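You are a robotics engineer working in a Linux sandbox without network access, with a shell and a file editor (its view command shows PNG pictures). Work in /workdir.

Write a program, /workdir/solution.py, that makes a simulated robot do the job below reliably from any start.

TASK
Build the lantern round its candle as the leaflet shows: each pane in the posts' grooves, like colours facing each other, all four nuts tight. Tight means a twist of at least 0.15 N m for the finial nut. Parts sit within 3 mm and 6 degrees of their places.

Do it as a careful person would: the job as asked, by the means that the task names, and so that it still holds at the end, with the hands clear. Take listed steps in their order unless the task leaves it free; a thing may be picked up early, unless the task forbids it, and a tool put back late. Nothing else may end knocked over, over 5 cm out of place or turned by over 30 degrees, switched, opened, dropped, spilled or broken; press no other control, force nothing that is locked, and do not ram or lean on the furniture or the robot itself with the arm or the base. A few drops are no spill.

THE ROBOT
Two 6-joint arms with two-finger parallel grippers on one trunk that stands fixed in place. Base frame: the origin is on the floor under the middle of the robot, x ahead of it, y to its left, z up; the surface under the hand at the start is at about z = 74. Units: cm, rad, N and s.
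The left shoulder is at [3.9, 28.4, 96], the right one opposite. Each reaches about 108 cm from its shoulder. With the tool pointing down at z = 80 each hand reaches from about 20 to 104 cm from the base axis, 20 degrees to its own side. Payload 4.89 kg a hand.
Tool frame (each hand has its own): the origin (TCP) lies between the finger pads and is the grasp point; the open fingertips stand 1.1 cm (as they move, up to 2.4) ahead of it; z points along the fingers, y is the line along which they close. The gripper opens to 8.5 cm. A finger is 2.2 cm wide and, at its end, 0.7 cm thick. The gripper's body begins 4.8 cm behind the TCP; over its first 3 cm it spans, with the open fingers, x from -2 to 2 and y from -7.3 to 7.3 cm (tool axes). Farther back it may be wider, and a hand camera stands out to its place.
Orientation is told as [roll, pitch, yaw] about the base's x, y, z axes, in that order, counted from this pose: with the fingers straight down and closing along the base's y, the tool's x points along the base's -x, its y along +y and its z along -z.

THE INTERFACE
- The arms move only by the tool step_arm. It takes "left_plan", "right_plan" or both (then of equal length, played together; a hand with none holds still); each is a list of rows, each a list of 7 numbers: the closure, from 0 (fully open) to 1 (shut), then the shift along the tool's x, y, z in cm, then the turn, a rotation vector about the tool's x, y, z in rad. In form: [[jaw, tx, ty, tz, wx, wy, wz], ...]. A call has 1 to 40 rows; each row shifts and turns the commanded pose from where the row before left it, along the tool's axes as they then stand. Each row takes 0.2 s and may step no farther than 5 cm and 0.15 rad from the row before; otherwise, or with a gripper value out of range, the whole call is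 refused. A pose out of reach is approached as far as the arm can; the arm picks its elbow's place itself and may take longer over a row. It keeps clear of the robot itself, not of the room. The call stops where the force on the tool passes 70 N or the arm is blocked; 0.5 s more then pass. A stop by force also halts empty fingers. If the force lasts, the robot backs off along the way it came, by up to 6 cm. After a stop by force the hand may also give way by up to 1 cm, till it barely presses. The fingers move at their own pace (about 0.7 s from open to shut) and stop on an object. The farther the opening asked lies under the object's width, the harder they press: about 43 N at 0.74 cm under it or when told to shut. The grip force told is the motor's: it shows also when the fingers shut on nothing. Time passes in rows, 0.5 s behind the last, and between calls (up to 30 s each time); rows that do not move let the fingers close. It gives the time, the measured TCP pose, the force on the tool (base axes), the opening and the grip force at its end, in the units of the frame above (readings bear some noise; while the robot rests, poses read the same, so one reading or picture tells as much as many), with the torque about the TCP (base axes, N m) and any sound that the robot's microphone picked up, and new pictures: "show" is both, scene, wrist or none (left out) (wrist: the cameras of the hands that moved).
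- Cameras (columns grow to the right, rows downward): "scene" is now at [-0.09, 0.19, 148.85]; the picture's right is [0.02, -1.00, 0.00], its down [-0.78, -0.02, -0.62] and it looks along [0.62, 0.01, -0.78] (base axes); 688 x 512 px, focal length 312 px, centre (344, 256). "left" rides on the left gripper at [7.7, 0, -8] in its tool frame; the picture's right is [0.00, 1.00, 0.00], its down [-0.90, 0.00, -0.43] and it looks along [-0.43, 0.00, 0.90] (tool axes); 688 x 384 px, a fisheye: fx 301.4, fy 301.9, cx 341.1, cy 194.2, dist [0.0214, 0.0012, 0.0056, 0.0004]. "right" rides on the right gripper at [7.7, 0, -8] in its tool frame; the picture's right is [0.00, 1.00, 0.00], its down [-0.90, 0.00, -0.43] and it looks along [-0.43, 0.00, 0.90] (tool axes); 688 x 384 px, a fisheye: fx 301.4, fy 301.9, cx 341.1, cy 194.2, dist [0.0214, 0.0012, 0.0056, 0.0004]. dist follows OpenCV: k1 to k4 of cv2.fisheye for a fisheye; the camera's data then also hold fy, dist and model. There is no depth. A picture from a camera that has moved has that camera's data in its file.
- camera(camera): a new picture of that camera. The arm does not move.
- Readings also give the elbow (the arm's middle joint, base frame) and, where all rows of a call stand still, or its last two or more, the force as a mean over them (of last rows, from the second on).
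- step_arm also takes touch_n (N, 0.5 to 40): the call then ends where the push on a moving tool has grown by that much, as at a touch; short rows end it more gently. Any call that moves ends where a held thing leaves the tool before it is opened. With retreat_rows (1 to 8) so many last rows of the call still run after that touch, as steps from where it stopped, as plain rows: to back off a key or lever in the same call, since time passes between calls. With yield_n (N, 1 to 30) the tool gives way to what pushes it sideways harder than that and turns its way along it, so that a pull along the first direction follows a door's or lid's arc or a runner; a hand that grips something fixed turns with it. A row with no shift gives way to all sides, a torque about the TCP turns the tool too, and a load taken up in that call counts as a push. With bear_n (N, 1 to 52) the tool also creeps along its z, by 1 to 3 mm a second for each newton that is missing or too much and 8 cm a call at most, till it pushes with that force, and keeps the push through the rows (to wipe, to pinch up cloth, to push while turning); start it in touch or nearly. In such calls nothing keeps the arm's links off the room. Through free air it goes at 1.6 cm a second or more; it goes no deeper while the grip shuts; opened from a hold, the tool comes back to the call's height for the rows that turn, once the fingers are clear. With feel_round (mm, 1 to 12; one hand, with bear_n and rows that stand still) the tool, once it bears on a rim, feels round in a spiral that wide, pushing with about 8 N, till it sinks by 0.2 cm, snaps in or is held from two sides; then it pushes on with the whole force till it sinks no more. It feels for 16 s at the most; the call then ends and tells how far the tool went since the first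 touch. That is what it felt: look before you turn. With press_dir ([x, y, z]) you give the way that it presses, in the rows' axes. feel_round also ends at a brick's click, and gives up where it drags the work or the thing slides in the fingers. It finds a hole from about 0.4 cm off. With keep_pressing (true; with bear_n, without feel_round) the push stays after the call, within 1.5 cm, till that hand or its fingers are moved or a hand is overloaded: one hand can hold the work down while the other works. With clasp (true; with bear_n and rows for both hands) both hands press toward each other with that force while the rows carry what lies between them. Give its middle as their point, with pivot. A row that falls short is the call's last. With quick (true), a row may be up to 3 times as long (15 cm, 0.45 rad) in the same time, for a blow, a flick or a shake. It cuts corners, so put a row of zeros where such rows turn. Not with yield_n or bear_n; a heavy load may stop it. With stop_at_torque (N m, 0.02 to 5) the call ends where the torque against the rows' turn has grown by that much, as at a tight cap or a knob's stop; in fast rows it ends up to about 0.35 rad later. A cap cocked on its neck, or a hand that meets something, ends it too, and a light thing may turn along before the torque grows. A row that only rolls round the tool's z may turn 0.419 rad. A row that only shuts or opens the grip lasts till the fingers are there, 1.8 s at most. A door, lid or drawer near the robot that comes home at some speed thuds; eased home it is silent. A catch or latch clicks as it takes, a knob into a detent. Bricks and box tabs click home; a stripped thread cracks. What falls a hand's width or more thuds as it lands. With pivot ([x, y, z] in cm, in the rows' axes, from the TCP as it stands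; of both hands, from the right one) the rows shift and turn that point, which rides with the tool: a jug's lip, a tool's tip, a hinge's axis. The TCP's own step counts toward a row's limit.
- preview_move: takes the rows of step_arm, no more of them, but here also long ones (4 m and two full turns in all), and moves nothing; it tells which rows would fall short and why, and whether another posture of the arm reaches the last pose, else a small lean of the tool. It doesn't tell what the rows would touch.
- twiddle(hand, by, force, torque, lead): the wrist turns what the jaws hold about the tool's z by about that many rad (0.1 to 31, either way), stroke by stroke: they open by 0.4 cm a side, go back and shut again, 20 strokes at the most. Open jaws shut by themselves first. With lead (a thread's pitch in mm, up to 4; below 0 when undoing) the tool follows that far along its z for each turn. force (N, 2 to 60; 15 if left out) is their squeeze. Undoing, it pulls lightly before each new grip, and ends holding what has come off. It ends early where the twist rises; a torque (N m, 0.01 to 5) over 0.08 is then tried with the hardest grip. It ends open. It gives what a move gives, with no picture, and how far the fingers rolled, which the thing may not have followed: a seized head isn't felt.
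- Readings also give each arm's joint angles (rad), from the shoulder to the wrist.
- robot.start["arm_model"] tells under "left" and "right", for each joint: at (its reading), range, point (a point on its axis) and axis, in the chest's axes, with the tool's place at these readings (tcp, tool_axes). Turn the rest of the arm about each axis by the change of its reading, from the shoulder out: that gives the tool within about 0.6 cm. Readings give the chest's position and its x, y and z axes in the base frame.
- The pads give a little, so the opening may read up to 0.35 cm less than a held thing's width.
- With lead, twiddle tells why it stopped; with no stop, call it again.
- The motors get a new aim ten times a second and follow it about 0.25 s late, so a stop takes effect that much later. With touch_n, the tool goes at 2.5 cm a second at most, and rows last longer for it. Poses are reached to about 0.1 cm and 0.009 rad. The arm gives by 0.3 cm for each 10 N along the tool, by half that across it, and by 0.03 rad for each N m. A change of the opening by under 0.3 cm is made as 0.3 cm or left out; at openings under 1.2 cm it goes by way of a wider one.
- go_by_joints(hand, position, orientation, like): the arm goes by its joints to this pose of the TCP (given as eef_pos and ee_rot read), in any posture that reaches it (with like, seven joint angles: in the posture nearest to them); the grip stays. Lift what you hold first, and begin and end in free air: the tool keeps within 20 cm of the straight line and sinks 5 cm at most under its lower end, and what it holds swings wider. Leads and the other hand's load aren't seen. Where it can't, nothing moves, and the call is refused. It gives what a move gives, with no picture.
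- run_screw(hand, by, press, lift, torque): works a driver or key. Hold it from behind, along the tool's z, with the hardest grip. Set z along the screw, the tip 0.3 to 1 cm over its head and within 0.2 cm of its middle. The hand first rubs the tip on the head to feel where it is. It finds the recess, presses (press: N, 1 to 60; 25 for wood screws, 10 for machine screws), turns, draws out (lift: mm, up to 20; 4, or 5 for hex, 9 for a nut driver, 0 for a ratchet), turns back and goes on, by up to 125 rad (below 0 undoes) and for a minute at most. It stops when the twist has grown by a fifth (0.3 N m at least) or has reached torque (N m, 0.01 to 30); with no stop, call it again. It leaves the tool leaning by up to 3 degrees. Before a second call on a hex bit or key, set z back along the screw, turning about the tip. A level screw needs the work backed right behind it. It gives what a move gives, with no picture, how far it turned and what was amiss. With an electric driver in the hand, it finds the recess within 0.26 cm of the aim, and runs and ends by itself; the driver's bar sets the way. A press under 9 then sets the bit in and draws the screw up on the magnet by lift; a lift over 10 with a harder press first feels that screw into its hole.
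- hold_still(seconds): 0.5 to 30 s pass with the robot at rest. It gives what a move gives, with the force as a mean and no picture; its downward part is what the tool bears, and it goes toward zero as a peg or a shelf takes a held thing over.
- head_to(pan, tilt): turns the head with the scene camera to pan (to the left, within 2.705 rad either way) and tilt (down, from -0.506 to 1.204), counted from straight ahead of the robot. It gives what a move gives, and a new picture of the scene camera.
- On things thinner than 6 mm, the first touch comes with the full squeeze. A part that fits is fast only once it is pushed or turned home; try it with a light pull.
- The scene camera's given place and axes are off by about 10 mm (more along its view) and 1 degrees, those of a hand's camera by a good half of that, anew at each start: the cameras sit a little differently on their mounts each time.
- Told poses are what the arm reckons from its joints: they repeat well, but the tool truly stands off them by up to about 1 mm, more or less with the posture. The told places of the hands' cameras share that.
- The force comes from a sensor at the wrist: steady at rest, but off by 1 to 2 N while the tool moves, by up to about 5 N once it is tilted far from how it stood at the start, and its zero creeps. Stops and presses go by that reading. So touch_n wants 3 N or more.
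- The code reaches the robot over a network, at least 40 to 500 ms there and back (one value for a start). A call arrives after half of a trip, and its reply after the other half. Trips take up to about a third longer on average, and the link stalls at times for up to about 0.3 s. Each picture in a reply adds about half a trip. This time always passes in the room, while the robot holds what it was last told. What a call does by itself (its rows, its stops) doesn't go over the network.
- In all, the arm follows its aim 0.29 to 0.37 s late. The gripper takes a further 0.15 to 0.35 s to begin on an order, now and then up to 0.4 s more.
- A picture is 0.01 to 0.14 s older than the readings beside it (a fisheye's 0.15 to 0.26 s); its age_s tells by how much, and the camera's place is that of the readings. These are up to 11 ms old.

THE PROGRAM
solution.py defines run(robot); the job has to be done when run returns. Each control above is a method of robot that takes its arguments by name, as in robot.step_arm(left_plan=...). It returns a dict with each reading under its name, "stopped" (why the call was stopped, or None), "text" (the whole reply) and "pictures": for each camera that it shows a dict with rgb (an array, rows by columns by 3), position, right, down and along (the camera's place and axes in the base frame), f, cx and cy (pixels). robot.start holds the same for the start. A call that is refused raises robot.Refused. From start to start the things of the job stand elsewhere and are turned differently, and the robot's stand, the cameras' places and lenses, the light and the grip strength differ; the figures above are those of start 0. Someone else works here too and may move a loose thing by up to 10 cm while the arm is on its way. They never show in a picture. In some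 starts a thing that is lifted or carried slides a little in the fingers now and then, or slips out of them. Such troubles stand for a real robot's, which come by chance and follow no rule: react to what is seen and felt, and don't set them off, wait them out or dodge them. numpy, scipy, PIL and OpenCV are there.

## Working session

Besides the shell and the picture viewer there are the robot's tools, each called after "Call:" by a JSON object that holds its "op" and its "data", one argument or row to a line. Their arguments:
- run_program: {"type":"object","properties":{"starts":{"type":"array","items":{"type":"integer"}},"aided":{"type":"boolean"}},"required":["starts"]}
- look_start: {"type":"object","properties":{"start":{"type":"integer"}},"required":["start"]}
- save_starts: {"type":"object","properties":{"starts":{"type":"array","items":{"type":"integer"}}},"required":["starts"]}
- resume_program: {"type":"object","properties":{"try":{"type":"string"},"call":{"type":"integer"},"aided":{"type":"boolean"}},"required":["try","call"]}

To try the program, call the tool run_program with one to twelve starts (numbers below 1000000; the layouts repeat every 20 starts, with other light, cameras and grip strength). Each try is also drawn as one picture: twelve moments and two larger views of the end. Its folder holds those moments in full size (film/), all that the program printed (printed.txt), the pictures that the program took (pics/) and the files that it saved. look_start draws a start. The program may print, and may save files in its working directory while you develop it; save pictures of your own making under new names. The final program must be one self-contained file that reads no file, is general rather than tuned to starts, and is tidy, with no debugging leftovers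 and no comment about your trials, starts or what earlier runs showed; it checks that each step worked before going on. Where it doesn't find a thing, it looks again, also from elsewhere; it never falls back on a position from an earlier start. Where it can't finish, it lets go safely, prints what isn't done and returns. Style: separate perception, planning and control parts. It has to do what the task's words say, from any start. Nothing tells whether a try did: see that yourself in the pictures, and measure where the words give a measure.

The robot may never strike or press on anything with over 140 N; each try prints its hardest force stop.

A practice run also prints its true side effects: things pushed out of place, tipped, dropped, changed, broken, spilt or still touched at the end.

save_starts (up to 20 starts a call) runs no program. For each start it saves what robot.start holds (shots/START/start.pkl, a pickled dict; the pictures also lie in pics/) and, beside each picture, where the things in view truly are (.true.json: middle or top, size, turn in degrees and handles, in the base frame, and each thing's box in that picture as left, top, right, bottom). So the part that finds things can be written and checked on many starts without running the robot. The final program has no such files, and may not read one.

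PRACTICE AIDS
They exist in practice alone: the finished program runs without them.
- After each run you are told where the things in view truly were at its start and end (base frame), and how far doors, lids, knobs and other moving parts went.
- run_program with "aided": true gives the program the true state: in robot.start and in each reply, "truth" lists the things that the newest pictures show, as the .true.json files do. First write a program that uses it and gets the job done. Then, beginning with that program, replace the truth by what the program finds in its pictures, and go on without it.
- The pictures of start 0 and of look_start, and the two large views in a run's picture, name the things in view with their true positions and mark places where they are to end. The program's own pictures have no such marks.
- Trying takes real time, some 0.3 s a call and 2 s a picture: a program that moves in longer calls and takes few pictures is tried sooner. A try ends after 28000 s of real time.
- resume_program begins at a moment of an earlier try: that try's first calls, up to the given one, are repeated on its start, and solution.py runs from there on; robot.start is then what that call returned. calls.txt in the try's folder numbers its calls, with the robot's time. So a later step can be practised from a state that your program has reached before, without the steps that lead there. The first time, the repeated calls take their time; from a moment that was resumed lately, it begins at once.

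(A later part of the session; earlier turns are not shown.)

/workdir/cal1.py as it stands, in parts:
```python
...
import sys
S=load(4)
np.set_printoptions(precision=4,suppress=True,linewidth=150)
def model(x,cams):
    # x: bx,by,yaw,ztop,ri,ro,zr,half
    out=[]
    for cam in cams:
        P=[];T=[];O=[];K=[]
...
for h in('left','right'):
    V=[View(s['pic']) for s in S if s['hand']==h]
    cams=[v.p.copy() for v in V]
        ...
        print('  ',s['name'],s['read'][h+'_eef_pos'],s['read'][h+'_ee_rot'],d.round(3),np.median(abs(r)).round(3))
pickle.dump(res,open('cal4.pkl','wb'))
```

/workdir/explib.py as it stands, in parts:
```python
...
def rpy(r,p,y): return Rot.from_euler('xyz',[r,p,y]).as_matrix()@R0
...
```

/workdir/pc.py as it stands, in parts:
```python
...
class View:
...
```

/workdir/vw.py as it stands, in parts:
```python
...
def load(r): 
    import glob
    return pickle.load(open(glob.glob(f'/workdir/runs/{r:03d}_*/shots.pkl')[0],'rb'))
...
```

```bash
cd /workdir; python3 - <<'E'
s=open('cal1.py').read()
s=s.replace("S=load(4)\n","""S=load(4)
a=np.radians(25.5); CA=np.array([[0,1,0],[-np.cos(a),0,-np.sin(a)],[-np.sin(a),0,np.cos(a)]]).T
for s in S:
    v=View(s['pic']); R=v.A0@CA.T
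    s['pic']['position']=np.array(s['read'][s['hand']+'_eef_pos'])+R@[7.7,0,-8]
""").replace('cal4.pkl','cal4b.pkl')
open('cal2.py','w').write(s)
E
python3 cal2.py
```

```text
left [65.9864  2.4987 -0.     75.1231  2.3148  2.6136 75.8546  6.9    -0.3513  0.0034  0.6946  0.0057  0.0027 -0.0118  0.3635] 
 [0.0013 0.0013 0.0004 0.0104 0.003  0.0033 0.0098 0.001  0.0093 0.0122 0.0088 0.0004 0.0003 0.0002 0.0279] 2128 0.15667084176755447
   yaw [66.02, 2.5, 94.03] [0.0, 0.0, 0.0] [ 0.004  0.005 -0.006] 0.117
   yaw [66.01, 2.49, 93.94] [-0.002, 0.0, -0.802] [-0.008  0.001 -0.02 ] 0.093
   yaw [66.02, 2.49, 93.95] [-0.002, 0.0, -1.566] [0.001 0.002 0.015] 0.089
   yaw [66.02, 2.5, 94.04] [0.002, 0.0, -2.302] [ 0.004  0.027 -0.01 ] 0.157
   yaw [66.03, 2.46, 94.05] [0.003, -0.005, 0.799] [ 0.003  0.023 -0.051] 0.08
   yaw [65.99, 2.53, 94.01] [0.0, 0.002, 1.569] [-0.009 -0.002  0.028] 0.083
   yaw [65.99, 2.44, 93.98] [0.002, 0.002, 2.304] [-0.008 -0.017 -0.026] 0.146
   shift [71.98, 2.46, 94.04] [0.009, -0.005, 0.002] [ 0.002 -0.001 -0.004] 0.088
   shift [66.01, 8.53, 93.95] [-0.003, 0.002, -0.007] [-0.016 -0.007 -0.004] 0.115
   shift [66.04, -3.5, 94.03] [-0.002, 0.002, 0.002] [-0.017 -0.03   0.05 ] 0.111
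   shift [60.02, 2.5, 93.96] [0.003, -0.002, 0.0] [ 0.022 -0.019 -0.013] 0.225
   shift [65.98, 2.49, 102.05] [-0.007, -0.002, 0.0] [-0.01  -0.018 -0.008] 0.116
   shift [66.02, 2.57, 90.98] [0.002, 0.005, 0.0] [ 0.004 -0.018  0.003] 0.16
   shift [60.78, -2.65, 91.0] [0.002, -0.003, 0.0] [-0.007  0.005  0.063] 0.199
   shift [71.15, 7.68, 90.99] [0.0, -0.001, 0.0] [ 0.015  0.003 -0.016] 0.109
   tilt [69.61, 2.52, 93.47] [0.0, 0.447, -0.002] [0.006 0.015 0.024] 0.084
   tilt [58.82, 2.49, 91.97] [-0.002, -0.347, 0.005] [ 0.059  0.003 -0.047] 0.188
right [66.0275  2.481  -0.0004 75.0624  2.3293  2.6    75.8263  6.9    -0.142   0.7821 -0.2059  0.      0.0045 -0.0026  0.2201] 
 [0.0013 0.0012 0.0004 0.0109 0.003  0.0034 0.0103 0.001  0.0098 0.0127 0.0092 0.0004 0.0003 0.0003 0.0273] 2132 0.11985504126392024
   yaw [66.01, 2.48, 94.03] [0.0, 0.0, 0.0] [ 0.009  0.004 -0.029] 0.095
   yaw [65.98, 2.46, 93.96] [-0.002, 0.0, -0.798] [-0.024 -0.016 -0.032] 0.052
   yaw [66.02, 2.54, 93.96] [-0.002, -0.002, -1.569] [0.003 0.012 0.019] 0.079
   yaw [66.01, 2.47, 94.04] [0.005, 0.003, -2.301] [ 0.008  0.001 -0.001] 0.074
   yaw [66.02, 2.48, 94.07] [0.007, -0.002, 0.794] [-0.003 -0.    -0.034] 0.059
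   yaw [66.02, 2.49, 94.01] [0.0, 0.002, 1.571] [ 0.003  0.002 -0.012] 0.084
   yaw [66.02, 2.49, 94.01] [0.0, 0.002, 2.297] [-0.007  0.002 -0.008] 0.095
   shift [72.0, 2.48, 94.02] [0.0, 0.0, 0.0] [0.021 0.022 0.004] 0.057
   shift [66.03, 8.5, 93.97] [-0.001, 0.0, 0.0] [-0.001 -0.015 -0.015] 0.061
   shift [65.97, -3.49, 94.01] [0.0, 0.0, 0.0] [-0.034 -0.033  0.039] 0.071
   shift [60.03, 2.51, 94.04] [0.0, 0.0, 0.0] [0.006 0.001 0.021] 0.154
   shift [66.02, 2.46, 101.96] [0.0, 0.0, 0.0] [-0.005 -0.     0.006] 0.061
   shift [65.92, 2.55, 91.07] [0.0, 0.0, 0.0] [ 0.008 -0.001  0.009] 0.145
   shift [60.78, -2.67, 90.99] [0.0, 0.0, 0.0] [-0.024 -0.008  0.065] 0.124
   shift [71.23, 7.62, 90.96] [0.0, 0.0, 0.0] [ 0.001 -0.001 -0.004] 0.07
   tilt [69.65, 2.58, 93.42] [0.002, 0.449, 0.002] [0.008 0.021 0.011] 0.084
   tilt [58.79, 2.51, 92.08] [-0.005, -0.346, 0.0] [ 0.033 -0.003 -0.003] 0.136
```

```bash
cd /workdir; for f in cal1 cal2; do sed -e "s/if s\['hand'\]==h\]/if s['hand']==h and s['name']=='yaw']/g" -e "s/cal4b*.pkl/tmp.pkl/" $f.py > t.py; python3 t.py | cut -c1-150| grep -v '^ \[' ; done
python3 - <<'E'
from pc import *; from vw import *
np.set_printoptions(precision=3,suppress=True,linewidth=150)
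S=load(4)
a=np.radians(25.5); CA=np.array([[0,1,0],[-np.cos(a),0,-np.sin(a)],[-np.sin(a),0,np.cos(a)]]).T
for s in S[17:]:
    v=View(s['pic']); R=v.A0@CA.T; p=np.array(s['read'][s['hand']+'_eef_pos'])
    print(p,v.p0,v.p0-p-R@[7.7,0,-8])
E
```

```text
left [66.0247  2.5065  0.0485 74.6832  2.3106  2.6285 75.4634  6.9    -0.6619 -0.232   1.0347  0.003   0.0219 -0.0565  0.2341] 
   yaw [66.02, 2.5, 94.03] [0.0, 0.0, 0.0] [-0.021 -0.008 -0.005] 0.135
   yaw [66.01, 2.49, 93.94] [-0.002, 0.0, -0.802] [ 0.009 -0.003 -0.027] 0.081
   yaw [66.02, 2.49, 93.95] [-0.002, 0.0, -1.566] [0.003 0.009 0.036] 0.083
   yaw [66.02, 2.5, 94.04] [0.002, 0.0, -2.302] [ 0.001 -0.001  0.011] 0.112
   yaw [66.03, 2.46, 94.05] [0.003, -0.005, 0.799] [-0.002  0.002 -0.012] 0.091
   yaw [65.99, 2.53, 94.01] [0.0, 0.002, 1.569] [-0.008  0.004  0.012] 0.092
   yaw [65.99, 2.44, 93.98] [0.002, 0.002, 2.304] [ 0.012  0.008 -0.007] 0.123
right [65.9589  2.4224  0.0442 74.4273  2.3112  2.6383 75.2251  6.9    -0.4441  0.526   0.2716 -0.0021  0.0231 -0.043  -0.0579] 
   yaw [66.01, 2.48, 94.03] [0.0, 0.0, 0.0] [ 0.01  -0.005  0.008] 0.102
   yaw [65.98, 2.46, 93.96] [-0.002, 0.0, -0.798] [ 0.008  0.016 -0.026] 0.055
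   yaw [66.02, 2.54, 93.96] [-0.002, -0.002, -1.569] [-0.008  0.006  0.055] 0.098
   yaw [66.01, 2.47, 94.04] [0.005, 0.003, -2.301] [-0.004  0.001 -0.002] 0.065
   yaw [66.02, 2.48, 94.07] [0.007, -0.002, 0.794] [ 0.     0.001 -0.013] 0.056
   yaw [66.02, 2.49, 94.01] [0.0, 0.002, 1.571] [ 0.014 -0.004  0.008] 0.069
   yaw [66.02, 2.49, 94.01] [0.0, 0.002, 2.297] [-0.012 -0.008 -0.01 ] 0.063
left [65.9828  2.5016  0.0185 76.1146  2.3063  2.6355 76.9103  6.9    -0.4516  0.3934 -0.2904  0.0031  0.0093 -0.0293  0.1634] 
   yaw [66.02, 2.5, 94.03] [0.0, 0.0, 0.0] [ 0.004 -0.002  0.004] 0.13
   yaw [66.01, 2.49, 93.94] [-0.002, 0.0, -0.802] [-0.002 -0.006 -0.01 ] 0.079
   yaw [66.02, 2.49, 93.95] [-0.002, 0.0, -1.566] [0.004 0.002 0.033] 0.086
   yaw [66.02, 2.5, 94.04] [0.002, 0.0, -2.302] [-0.001  0.022  0.003] 0.109
   yaw [66.03, 2.46, 94.05] [0.003, -0.005, 0.799] [ 0.012  0.012 -0.04 ] 0.097
   yaw [65.99, 2.53, 94.01] [0.0, 0.002, 1.569] [-0.003 -0.007  0.039] 0.086
   yaw [65.99, 2.44, 93.98] [0.002, 0.002, 2.304] [-0.008 -0.013 -0.013] 0.12
right [66.0231  2.4797 -0.0071 75.5176  2.3061  2.6492 76.3227  6.9    -0.0464  0.9707 -0.7821 -0.0017  0.0002  0.003  -0.1485] 
   yaw [66.01, 2.48, 94.03] [0.0, 0.0, 0.0] [ 0.012  0.008 -0.013] 0.098
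   yaw [65.98, 2.46, 93.96] [-0.002, 0.0, -0.798] [-0.016 -0.014 -0.02 ] 0.055
   yaw [66.02, 2.54, 93.96] [-0.002, -0.002, -1.569] [0.011 0.016 0.033] 0.101
   yaw [66.01, 2.47, 94.04] [0.005, 0.003, -2.301] [0.009 0.001 0.01 ] 0.064
   yaw [66.02, 2.48, 94.07] [0.007, -0.002, 0.794] [ 0.002  0.001 -0.024] 0.056
   yaw [66.02, 2.49, 94.01] [0.0, 0.002, 1.571] [0.005 0.002 0.004] 0.068
   yaw [66.02, 2.49, 94.01] [0.0, 0.002, 2.297] [-0.006  0.004  0.004] 0.065
[66.01  2.48 94.03] [ 58.2    2.42 102.06] [-0.11  -0.065  0.03 ]
[65.98  2.46 93.96] [ 60.54   7.99 101.96] [-0.065  0.009  0.005]
[66.02  2.54 93.96] [ 65.95  10.22 101.99] [-0.077 -0.025  0.034]
[66.01  2.47 94.04] [ 71.04   8.19 102.07] [-0.05  -0.021 -0.003]
[66.02  2.48 94.07] [ 60.55  -3.15 102.08] [-0.103 -0.095  0.02 ]
[66.02  2.49 94.01] [ 65.94  -5.3  102.04] [-0.061 -0.105  0.015]
[66.02  2.49 94.01] [ 71.08  -3.36 102.02] [-0.045 -0.104 -0.003]
[72.    2.48 94.02] [ 64.18   2.41 101.99] [-0.119 -0.074 -0.029]
[66.03  8.5  93.97] [ 58.2    8.48 101.99] [-0.129 -0.022  0.021]
[65.97 -3.49 94.01] [ 58.16  -3.52 102.  ] [-0.111 -0.036 -0.011]
[60.03  2.51 94.04] [ 52.21   2.47 102.02] [-0.117 -0.041 -0.017]
[ 66.02   2.46 101.96] [ 58.19   2.39 109.96] [-0.128 -0.071  0.002]
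[65.92  2.55 91.07] [58.11  2.51 99.08] [-0.107 -0.046  0.013]
[60.78 -2.67 90.99] [52.96 -2.73 98.99] [-0.119 -0.062  0.001]
[71.23  7.62 90.96] [63.43  7.61 98.97] [-0.099 -0.013  0.011]
[69.65  2.58 93.42] [ 66.05   2.48 103.99] [-0.131 -0.086  0.022]
[58.79  2.51 92.08] [48.74  2.5  96.97] [-0.092 -0.06  -0.022]
```

```bash
cd /workdir; cat > exp3.py <<'E'
def run(robot):
    np.set_printoptions(precision=3,suppress=True,linewidth=150)
    rng=np.random.default_rng(1)
    h='left'
    p=np.array(robot.start['left_eef_pos']); R=rpy(*robot.start['left_ee_rot'])
    def do(tag,rows,**kw):
        nonlocal p,R
        for r in rows:
            p=p+R@np.array(r[:3]); R=R@Rot.from_rotvec(r[3:]).as_matrix()
        r=robot.step_arm(left_plan=[[0.,*map(float,q)] for q in rows],**kw)
        e=lambda r:(np.array(r['left_eef_pos'])-p,Rot.from_matrix(rpy(*r['left_ee_rot'])@R.T).as_rotvec())
        r2=robot.hold_still(seconds=.5)
        print(tag,*e(r),' | ',*e(r2),r['time_s'])
    Z=[0]*6
    for i in range(6):
        d=rng.normal(0,.04,2); w=rng.normal(0,.003,3)
        do('zapp',[[*d,-.5,*w],[0,0,.25,0,0,0],[0,0,.25,0,0,0]])
    for i in range(6):
        d=rng.normal(0,.04,2); w=rng.normal(0,.003,3)
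        do('outback',[[.3,.3,-.3,.02,.02,.02],Z,Z,[d[0]-.3,d[1]-.3,.3,*(w-.02)]])
    for i in range(6):
        d=rng.normal(0,.04,2); w=rng.normal(0,.003,3)
        do('slow z',[[*d,-1,*w]]+[[0,0,.1,0,0,0]]*10)
    for i in range(6):
        d=rng.normal(0,.04,2); w=rng.normal(0,.003,3)
        do('touch',[[*d,-1,*w]]+[[0,0,.2,0,0,0]]*5,touch_n=5)
    for i in range(6):
        d=rng.normal(0,.04,2); w=rng.normal(0,.003,3)
        do('small',[[*d,0,*w]])
    for i in range(6):
        d=rng.normal(0,.3,2); w=rng.normal(0,.02,3)
        do('mid',[[*d,0,*w]])
E
cat explib.py exp3.py > solution.py
```

```text
(no output)
```

Call:
{"op": "run_program", "data": {
  "starts": [4]
}}

```text
start 4: the program ran to its end; ended at 102 s after 72 calls; force stops 0; side effects: none; picture: runs/005_start4/film.png
truly, at the start (base frame, cm): lantern candle middle [55.6, -33.1, 76.9], turned -29.0 degrees; grooved post middle [67.4, 20.9, 80.9], turned -94.0 degrees; grooved post middle [66.9, 14.3, 80.9], turned -94.0 degrees; grooved post middle [73.9, 20.4, 80.9], turned -94.0 degrees; grooved post middle [73.5, 13.9, 80.9], turned -94.0 degrees; amber pane middle [75.8, -9.6, 80.2], turned 6.0 degrees; violet pane middle [77.0, -21.5, 80.2], turned 6.0 degrees; amber pane middle [76.2, -13.5, 80.2], turned 6.0 degrees; violet pane middle [76.6, -17.5, 80.2], turned 6.0 degrees; lantern roof middle [48.8, 20.9, 76.1], turned -4.0 degrees; finial nut middle [66.6, -12.1, 75.1], turned -30.0 degrees; finial nut middle [54.1, -12.7, 75.1], turned -108.0 degrees; finial nut middle [69.1, -32.4, 75.1], turned -145.0 degrees; finial nut middle [47.8, -13.1, 75.1], turned -46.0 degrees; peg board middle [70.4, 17.4, 75.5], turned -94.0 degrees; lantern base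 middle [66.0, 2.5, 80.7], turned -90.0 degrees
truly, at the end (base frame, cm): lantern candle middle [55.6, -33.1, 76.9], turned -29.0 degrees; grooved post middle [67.4, 20.9, 80.9], turned -94.0 degrees; grooved post middle [66.9, 14.3, 80.9], turned -94.0 degrees; grooved post middle [73.9, 20.4, 80.9], turned -94.0 degrees; grooved post middle [73.5, 13.9, 80.9], turned -94.0 degrees; amber pane middle [75.8, -9.6, 80.2], turned 6.0 degrees; violet pane middle [77.0, -21.5, 80.2], turned 6.0 degrees; amber pane middle [76.2, -13.5, 80.2], turned 6.0 degrees; violet pane middle [76.6, -17.5, 80.2], turned 6.0 degrees; lantern roof middle [48.8, 20.9, 76.1], turned -4.0 degrees; finial nut middle [66.6, -12.1, 75.1], turned -30.0 degrees; finial nut middle [54.1, -12.7, 75.1], turned -108.0 degrees; finial nut middle [69.1, -32.4, 75.1], turned -145.0 degrees; finial nut middle [47.8, -13.1, 75.1], turned -46.0 degrees; peg board middle [70.4, 17.4, 75.5], turned -94.0 degrees; lantern base middle [66.0, 2.5, 80.7], turned -90.0 degrees
]  |  [ 0.009 -0.042  0.006] [ 0.001  0.002 -0.001] 34.5
slow z [ 0.015 -0.039 -0.024] [ 0.003  0.    -0.   ]  |  [ 0.015 -0.039 -0.004] [ 0.003  0.    -0.   ] 38.6
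slow z [ 0.007 -0.02   0.007] [ 0.001 -0.002  0.   ]  |  [ 0.007 -0.02   0.017] [ 0.001 -0.002  0.   ] 42.8
slow z [ 0.032 -0.01   0.007] [-0.004 -0.002 -0.001]  |  [ 0.032 -0.01   0.017] [-0.004 -0.002 -0.001] 46.9
slow z [ 0.009  0.007 -0.023] [ 0.    -0.     0.002]  |  [ 0.009 -0.003 -0.013] [ 0.    -0.     0.002] 51.0
slow z [ 0.038 -0.017 -0.002] [ 0.    -0.001 -0.006]  |  [ 0.038 -0.017  0.008] [ 0.    -0.003 -0.006] 55.1
touch [-0.018  0.002 -0.002] [-0.     0.    -0.003]  |  [-0.008  0.002  0.008] [-0.    -0.002 -0.003] 58.4
touch [ 0.008 -0.022  0.027] [-0.     0.002 -0.002]  |  [ 0.018 -0.022  0.037] [-0.     0.002 -0.002] 61.8
touch [ 0.004 -0.046 -0.014] [-0.     0.002  0.002]  |  [ 0.004 -0.046 -0.004] [-0.     0.     0.002] 65.1
touch [-0.005  0.004 -0.033] [-0.005 -0.003  0.002]  |  [ 0.005 -0.006 -0.013] [-0.005 -0.005  0.002] 68.4
touch [-0.02  -0.032  0.017] [0.003 0.001 0.003]  |  [-0.03  -0.032  0.017] [0.003 0.001 0.003] 71.7
touch [ 0.017  0.018 -0.033] [-0.001  0.    -0.001]  |  [ 0.017  0.018 -0.033] [-0.001  0.    -0.001] 75.0
small [-0.031 -0.032 -0.031] [ 0.    -0.003 -0.003]  |  [-0.031 -0.012 -0.031] [ 0.    -0.003 -0.003] 77.2
small [ 0.03   0.009 -0.01 ] [ 0.002 -0.    -0.004]  |  [ 0.    -0.001 -0.01 ] [ 0.002 -0.    -0.004] 79.3
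small [-0.004 -0.022 -0.011] [ 0.001 -0.001 -0.005]  |  [-0.004 -0.022 -0.011] [ 0.001 -0.001 -0.005] 81.4
small [-0.038 -0.009 -0.011] [-0.002 -0.001 -0.008]  |  [-0.038  0.001 -0.011] [-0.002 -0.001 -0.008] 83.5
small [ 0.008 -0.056 -0.003] [-0.002 -0.001 -0.006]  |  [ 0.008 -0.056 -0.013] [-0.002 -0.001 -0.006] 85.7
small [-0.009 -0.047 -0.003] [-0.001 -0.001 -0.001]  |  [-0.009 -0.047 -0.003] [-0.001 -0.001 -0.001] 87.8
mid [ 0.014  0.017 -0.026] [-0.005 -0.     0.001]  |  [ 0.024  0.017 -0.006] [-0.006 -0.     0.001] 89.9
mid [-0.026  0.025 -0.025] [-0.005  0.001 -0.002]  |  [-0.016  0.005  0.005] [-0.005 -0.003 -0.002] 92.1
mid [-0.006 -0.037  0.026] [-0.001  0.     0.003]  |  [-0.006 -0.037  0.026] [-0.001  0.     0.003] 94.2
mid [ 0.011 -0.002  0.014] [0.003 0.004 0.001]  |  [ 0.001 -0.012  0.004] [0.003 0.004 0.001] 96.3
mid [-0.012 -0.044  0.01 ] [ 0.     0.003 -0.003]  |  [-0.012 -0.054  0.   ] [ 0.     0.003 -0.003] 98.4
mid [-0.036 -0.009  0.018] [-0.    -0.001 -0.004]  |  [ 0.004 -0.019  0.018] [-0.    -0.001 -0.004] 100.6
```

```bash
cd /workdir; cat runs/005_start4/printed.txt
```

```text
zapp [ 0.012 -0.052  0.02 ] [0.001 0.004 0.003]  |  [ 0.012 -0.052  0.02 ] [0.001 0.004 0.003] 1.4
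zapp [ 0.02 -0.03  0.05] [0.003 0.003 0.004]  |  [ 0.01 -0.03  0.05] [0.003 0.003 0.004] 3.9
zapp [ 0.011 -0.053  0.01 ] [0.001 0.003 0.002]  |  [ 0.001 -0.053  0.   ] [0.001 0.003 0.002] 6.5
zapp [ 0.004 -0.055 -0.02 ] [-0.    -0.003  0.001]  |  [ 0.014 -0.055 -0.01 ] [-0.    -0.003  0.001] 9.0
zapp [ 0.036 -0.052  0.01 ] [0.004 0.003 0.   ]  |  [ 0.036 -0.052  0.01 ] [0.004 0.003 0.   ] 11.5
zapp [ 0.    -0.046  0.03 ] [0.002 0.002 0.003]  |  [-0.01  -0.046  0.03 ] [0.002 0.002 0.003] 14.0
outback [-0.002 -0.001  0.007] [-0.004  0.003 -0.001]  |  [-0.002 -0.001 -0.003] [-0.004  0.003 -0.001] 16.8
outback [0.047 0.021 0.006] [-0.002  0.002 -0.002]  |  [ 0.047  0.031 -0.004] [-0.002  0.002 -0.002] 19.5
outback [ 0.02  -0.019  0.036] [-0.002  0.004 -0.002]  |  [ 0.02  -0.009  0.026] [-0.002  0.004 -0.004] 22.2
outback [0.036 0.001 0.026] [-0.004  0.003  0.001]  |  [0.026 0.011 0.026] [-0.004  0.001  0.001] 24.9
outback [-0.018 -0.034  0.015] [-0.001  0.001 -0.006]  |  [-0.018 -0.034  0.015] [-0.001  0.001 -0.006] 27.6
outback [-0.01  -0.048  0.026] [-0.005 -0.    -0.002]  |  [-0.01  -0.018  0.016] [-0.005 -0.    -0.002] 30.4
slow z [ 0.019 -0.042 -0.004] [ 0.001  0.002 -0.001]  |  [ 0.009 -0.042  0.006] [ 0.001  0.002 -0.001] 34.5
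slow z [ 0.015 -0.039 -0.024] [ 0.003  0.    -0.   ]  |  [ 0.015 -0.039 -0.004] [ 0.003  0.    -0.   ] 38.6
slow z [ 0.007 -0.02   0.007] [ 0.001 -0.002  0.   ]  |  [ 0.007 -0.02   0.017] [ 0.001 -0.002  0.   ] 42.8
slow z [ 0.032 -0.01   0.007] [-0.004 -0.002 -0.001]  |  [ 0.032 -0.01   0.017] [-0.004 -0.002 -0.001] 46.9
slow z [ 0.009  0.007 -0.023] [ 0.    -0.     0.002]  |  [ 0.009 -0.003 -0.013] [ 0.    -0.     0.002] 51.0
slow z [ 0.038 -0.017 -0.002] [ 0.    -0.001 -0.006]  |  [ 0.038 -0.017  0.008] [ 0.    -0.003 -0.006] 55.1
touch [-0.018  0.002 -0.002] [-0.     0.    -0.003]  |  [-0.008  0.002  0.008] [-0.    -0.002 -0.003] 58.4
touch [ 0.008 -0.022  0.027] [-0.     0.002 -0.002]  |  [ 0.018 -0.022  0.037] [-0.     0.002 -0.002] 61.8
touch [ 0.004 -0.046 -0.014] [-0.     0.002  0.002]  |  [ 0.004 -0.046 -0.004] [-0.     0.     0.002] 65.1
touch [-0.005  0.004 -0.033] [-0.005 -0.003  0.002]  |  [ 0.005 -0.006 -0.013] [-0.005 -0.005  0.002] 68.4
touch [-0.02  -0.032  0.017] [0.003 0.001 0.003]  |  [-0.03  -0.032  0.017] [0.003 0.001 0.003] 71.7
touch [ 0.017  0.018 -0.033] [-0.001  0.    -0.001]  |  [ 0.017  0.018 -0.033] [-0.001  0.    -0.001] 75.0
small [-0.031 -0.032 -0.031] [ 0.    -0.003 -0.003]  |  [-0.031 -0.012 -0.031] [ 0.    -0.003 -0.003] 77.2
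small [ 0.03   0.009 -0.01 ] [ 0.002 -0.    -0.004]  |  [ 0.    -0.001 -0.01 ] [ 0.002 -0.    -0.004] 79.3
small [-0.004 -0.022 -0.011] [ 0.001 -0.001 -0.005]  |  [-0.004 -0.022 -0.011] [ 0.001 -0.001 -0.005] 81.4
small [-0.038 -0.009 -0.011] [-0.002 -0.001 -0.008]  |  [-0.038  0.001 -0.011] [-0.002 -0.001 -0.008] 83.5
small [ 0.008 -0.056 -0.003] [-0.002 -0.001 -0.006]  |  [ 0.008 -0.056 -0.013] [-0.002 -0.001 -0.006] 85.7
small [-0.009 -0.047 -0.003] [-0.001 -0.001 -0.001]  |  [-0.009 -0.047 -0.003] [-0.001 -0.001 -0.001] 87.8
mid [ 0.014  0.017 -0.026] [-0.005 -0.     0.001]  |  [ 0.024  0.017 -0.006] [-0.006 -0.     0.001] 89.9
mid [-0.026  0.025 -0.025] [-0.005  0.001 -0.002]  |  [-0.016  0.005  0.005] [-0.005 -0.003 -0.002] 92.1
mid [-0.006 -0.037  0.026] [-0.001  0.     0.003]  |  [-0.006 -0.037  0.026] [-0.001  0.     0.003] 94.2
mid [ 0.011 -0.002  0.014] [0.003 0.004 0.001]  |  [ 0.001 -0.012  0.004] [0.003 0.004 0.001] 96.3
mid [-0.012 -0.044  0.01 ] [ 0.     0.003 -0.003]  |  [-0.012 -0.054  0.   ] [ 0.     0.003 -0.003] 98.4
mid [-0.036 -0.009  0.018] [-0.    -0.001 -0.004]  |  [ 0.004 -0.019  0.018] [-0.    -0.001 -0.004] 100.6
```

```bash
cd /workdir; python3 - <<'E'
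s=open('exp3.py').read()
s=s[:s.index("    for i in range(6):")]
s=s.replace("        r2=robot.hold_still(seconds=.5)\n","").replace("*e(r),' | ',*e(r2),r['time_s'])","*e(r),r['left_eef_pos'],r['left_ee_rot'])").replace("[[0.,*map(float,q)] for q in rows]","[[0.,*map(float,q)] for q in rows+[[0]*6]*2]")
s+='''
    do('init',[[.33,.27,0,0,0,0]])
    for i in range(3): do('z',[[0,0,.5,0,0,0]]*2)
    for i in range(3): do('z touch',[[0,0,.2,0,0,0]]*5,touch_n=5)
    for i in range(2): do('z up',[[0,0,-1,0,0,0]]*3)
    for i in range(6): do('y.13',[[0,.13,0,0,0,0]])
    for i in range(6): do('y.27',[[0,-.27,0,0,0,0]])
    for i in range(5):
        do('y+.43',[[0,.43,0,0,0,0]]); do('y-.4',[[0,-.4,0,0,0,0]])
    for i in range(6): do('wy.012',[[0,0,0,0,.012,0]])
    for i in range(4):
        do('wy-.043',[[0,0,0,0,-.043,0]]); do('wy+.04',[[0,0,0,0,.04,0]])
'''
open('exp4.py','w').write(s)
E
cat explib.py exp4.py > solution.py
```

```text
(no output)
```

Call:
{"op": "run_program", "data": {
  "starts": [4]
}}

```text
start 4: the program ran to its end; ended at 67 s after 45 calls; force stops 0; side effects: none; picture: runs/006_start4/film.png
truly, at the start (base frame, cm): lantern candle middle [55.6, -33.1, 76.9], turned -29.0 degrees; grooved post middle [67.4, 20.9, 80.9], turned -94.0 degrees; grooved post middle [66.9, 14.3, 80.9], turned -94.0 degrees; grooved post middle [73.9, 20.4, 80.9], turned -94.0 degrees; grooved post middle [73.5, 13.9, 80.9], turned -94.0 degrees; amber pane middle [75.8, -9.6, 80.2], turned 6.0 degrees; violet pane middle [77.0, -21.5, 80.2], turned 6.0 degrees; amber pane middle [76.2, -13.5, 80.2], turned 6.0 degrees; violet pane middle [76.6, -17.5, 80.2], turned 6.0 degrees; lantern roof middle [48.8, 20.9, 76.1], turned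 -4.0 degrees; finial nut middle [66.6, -12.1, 75.1], turned -30.0 degrees; finial nut middle [54.1, -12.7, 75.1], turned -108.0 degrees; finial nut middle [69.1, -32.4, 75.1], turned -145.0 degrees; finial nut middle [47.8, -13.1, 75.1], turned -46.0 degrees; peg board middle [70.4, 17.4, 75.5], turned -94.0 degrees; lantern base middle [66.0, 2.5, 80.7], turned -90.0 degrees
truly, at the end (base frame, cm): lantern candle middle [55.6, -33.1, 76.9], turned -29.0 degrees; grooved post middle [67.4, 20.9, 80.9], turned -94.0 degrees; grooved post middle [66.9, 14.3, 80.9], turned -94.0 degrees; grooved post middle [73.9, 20.4, 80.9], turned -94.0 degrees; grooved post middle [73.5, 13.9, 80.9], turned -94.0 degrees; amber pane middle [75.8, -9.6, 80.2], turned 6.0 degrees; violet pane middle [77.0, -21.5, 80.2], turned 6.0 degrees; amber pane middle [76.2, -13.5, 80.2], turned 6.0 degrees; violet pane middle [76.6, -17.5, 80.2], turned 6.0 degrees; lantern roof middle [48.8, 20.9, 76.1], turned -4.0 degrees; finial nut middle [66.6, -12.1, 75.1], turned -30.0 degrees; finial nut middle [54.1, -12.7, 75.1], turned -108.0 degrees; finial nut middle [69.1, -32.4, 75.1], turned -145.0 degrees; finial nut middle [47.8, -13.1, 75.1], turned -46.0 degrees; peg board middle [70.4, 17.4, 75.5], turned -94.0 degrees; lantern base middle [66.0, 2.5, 80.7], turned -90.0 degrees
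8, 102.63] [0.0, 0.0, -0.002]
y.27 [0.   0.   0.01] [0. 0. 0.] [51.84, 20.71, 102.65] [0.0, 0.0, 0.0]
y.27 [-0.01 -0.02  0.01] [ 0.     0.    -0.002] [51.83, 20.42, 102.65] [0.0, 0.0, -0.002]
y.27 [-0.03 -0.03  0.02] [ 0.     0.    -0.002] [51.81, 20.14, 102.66] [0.0, 0.0, -0.002]
y.27 [-0.04  0.05  0.01] [ 0.     0.    -0.002] [51.8, 19.95, 102.65] [0.0, 0.0, -0.002]
y+.43 [-0.03  0.05  0.01] [0. 0. 0.] [51.81, 20.38, 102.65] [0.0, 0.0, 0.0]
y-.4 [-0.05  0.02  0.01] [ 0.     0.    -0.002] [51.79, 19.95, 102.65] [0.0, 0.0, -0.002]
y+.43 [-0.01  0.01  0.01] [0. 0. 0.] [51.83, 20.37, 102.65] [0.0, 0.0, 0.0]
y-.4 [-0.04  0.    0.01] [ 0.     0.    -0.002] [51.8, 19.96, 102.65] [0.0, 0.0, -0.002]
y+.43 [-0.03 -0.01  0.02] [0. 0. 0.] [51.81, 20.38, 102.66] [0.0, 0.0, 0.0]
y-.4 [-0.04 -0.01  0.02] [ 0.     0.    -0.002] [51.8, 19.98, 102.66] [0.0, 0.0, -0.002]
y+.43 [-0.01  0.01 -0.01] [0. 0. 0.] [51.83, 20.43, 102.63] [0.0, 0.0, 0.0]
y-.4 [-0.04  0.    0.01] [ 0.     0.    -0.002] [51.8, 20.02, 102.65] [0.0, 0.0, -0.002]
y+.43 [-0.01 -0.02  0.01] [0. 0. 0.] [51.83, 20.43, 102.65] [0.0, 0.0, 0.0]
y-.4 [-0.01 -0.03 -0.01] [ 0.     0.    -0.002] [51.83, 20.02, 102.63] [0.0, 0.0, -0.002]
wy.012 [-0.01 -0.02 -0.01] [ 0.    -0.003  0.   ] [51.83, 20.03, 102.63] [0.0, 0.009, 0.0]
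wy.012 [ 0.01 -0.02 -0.01] [ 0.002  0.004 -0.   ] [51.85, 20.03, 102.63] [0.002, 0.028, 0.0]
wy.012 [ 0.02 -0.02 -0.01] [ 0.002  0.    -0.   ] [51.86, 20.03, 102.63] [0.002, 0.036, 0.0]
wy.012 [ 0.03 -0.02 -0.01] [ 0.002 -0.003 -0.   ] [51.87, 20.03, 102.63] [0.002, 0.045, 0.0]
wy.012 [ 0.   -0.02 -0.03] [ 0.004  0.003 -0.   ] [51.84, 20.03, 102.61] [0.004, 0.063, 0.0]
wy.012 [ 0.02 -0.02 -0.03] [ 0.004 -0.001 -0.   ] [51.86, 20.03, 102.61] [0.004, 0.071, 0.0]
wy-.043 [-0.01 -0.02  0.  ] [ 0.002 -0.003 -0.   ] [51.83, 20.03, 102.64] [0.002, 0.026, 0.0]
wy+.04 [ 0.03 -0.02  0.  ] [ 0.003  0.003 -0.   ] [51.87, 20.03, 102.64] [0.003, 0.072, 0.0]
wy-.043 [-0.01 -0.02 -0.01] [ 0.002  0.    -0.   ] [51.83, 20.03, 102.63] [0.002, 0.026, 0.0]
wy+.04 [ 0.01 -0.02 -0.01] [ 0.004 -0.004 -0.   ] [51.85, 20.03, 102.63] [0.004, 0.062, 0.0]
wy-.043 [ 0.   -0.02 -0.01] [ 0.002  0.002 -0.   ] [51.84, 20.03, 102.63] [0.002, 0.025, 0.0]
wy+.04 [-0.01 -0.01 -0.02] [ 0.003 -0.004 -0.   ] [51.83, 20.04, 102.62] [0.003, 0.059, 0.0]
wy-.043 [ 0.   -0.02  0.01] [ 0.    -0.001  0.   ] [51.84, 20.03, 102.65] [0.0, 0.019, 0.0]
wy+.04 [ 0.   -0.01  0.  ] [ 0.002 -0.001 -0.   ] [51.84, 20.04, 102.64] [0.002, 0.059, 0.0]
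```

```bash
cd /workdir; head -28 runs/006_start4/printed.txt
```

```text
init [-0.02  0.01 -0.01] [0. 0. 0.] [51.82, 20.75, 102.63] [0.0, 0.0, 0.0]
z [ 0.   -0.01  0.03] [0. 0. 0.] [51.84, 20.73, 101.67] [0.0, 0.0, 0.0]
z [-0.04  0.   -0.01] [0. 0. 0.] [51.8, 20.74, 100.63] [0.0, 0.0, 0.0]
z [-0.01 -0.02 -0.03] [0. 0. 0.] [51.83, 20.72, 99.61] [0.0, 0.0, 0.0]
z touch [-0.02 -0.02  0.02] [0. 0. 0.] [51.82, 20.72, 98.66] [0.0, 0.0, 0.0]
z touch [ 0.04 -0.02 -0.02] [0. 0. 0.] [51.88, 20.72, 97.62] [0.0, 0.0, 0.0]
z touch [ 0.02 -0.02 -0.01] [0. 0. 0.] [51.86, 20.72, 96.63] [0.0, 0.0, 0.0]
z up [ 0.   -0.03  0.03] [0. 0. 0.] [51.84, 20.71, 99.67] [0.0, 0.0, 0.0]
z up [-0.03 -0.03  0.01] [0. 0. 0.] [51.81, 20.71, 102.65] [0.0, 0.0, 0.0]
y.13 [ 0.   -0.01  0.  ] [0. 0. 0.] [51.84, 20.86, 102.64] [0.0, 0.0, 0.0]
y.13 [ 0.01 -0.03  0.01] [0. 0. 0.] [51.85, 20.97, 102.65] [0.0, 0.0, 0.0]
y.13 [ 0.02 -0.01  0.02] [ 0.     0.    -0.002] [51.86, 21.12, 102.66] [0.0, 0.0, -0.002]
y.13 [ 0.03 -0.05  0.  ] [0. 0. 0.] [51.87, 21.21, 102.64] [0.0, 0.0, 0.0]
y.13 [0.02 0.05 0.  ] [0. 0. 0.] [51.86, 21.44, 102.64] [0.0, 0.0, 0.0]
y.13 [ 0.06  0.   -0.01] [0. 0. 0.] [51.9, 21.52, 102.63] [0.0, 0.0, 0.0]
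y.27 [ 0.02 -0.02  0.  ] [ 0.     0.    -0.002] [51.86, 21.23, 102.64] [0.0, 0.0, -0.002]
y.27 [-0.01  0.   -0.01] [ 0.     0.    -0.002] [51.83, 20.98, 102.63] [0.0, 0.0, -0.002]
y.27 [0.   0.   0.01] [0. 0. 0.] [51.84, 20.71, 102.65] [0.0, 0.0, 0.0]
y.27 [-0.01 -0.02  0.01] [ 0.     0.    -0.002] [51.83, 20.42, 102.65] [0.0, 0.0, -0.002]
y.27 [-0.03 -0.03  0.02] [ 0.     0.    -0.002] [51.81, 20.14, 102.66] [0.0, 0.0, -0.002]
y.27 [-0.04  0.05  0.01] [ 0.     0.    -0.002] [51.8, 19.95, 102.65] [0.0, 0.0, -0.002]
y+.43 [-0.03  0.05  0.01] [0. 0. 0.] [51.81, 20.38, 102.65] [0.0, 0.0, 0.0]
y-.4 [-0.05  0.02  0.01] [ 0.     0.    -0.002] [51.79, 19.95, 102.65] [0.0, 0.0, -0.002]
y+.43 [-0.01  0.01  0.01] [0. 0. 0.] [51.83, 20.37, 102.65] [0.0, 0.0, 0.0]
y-.4 [-0.04  0.    0.01] [ 0.     0.    -0.002] [51.8, 19.96, 102.65] [0.0, 0.0, -0.002]
y+.43 [-0.03 -0.01  0.02] [0. 0. 0.] [51.81, 20.38, 102.66] [0.0, 0.0, 0.0]
y-.4 [-0.04 -0.01  0.02] [ 0.     0.    -0.002] [51.8, 19.98, 102.66] [0.0, 0.0, -0.002]
y+.43 [-0.01  0.01 -0.01] [0. 0. 0.] [51.83, 20.43, 102.63] [0.0, 0.0, 0.0]
```

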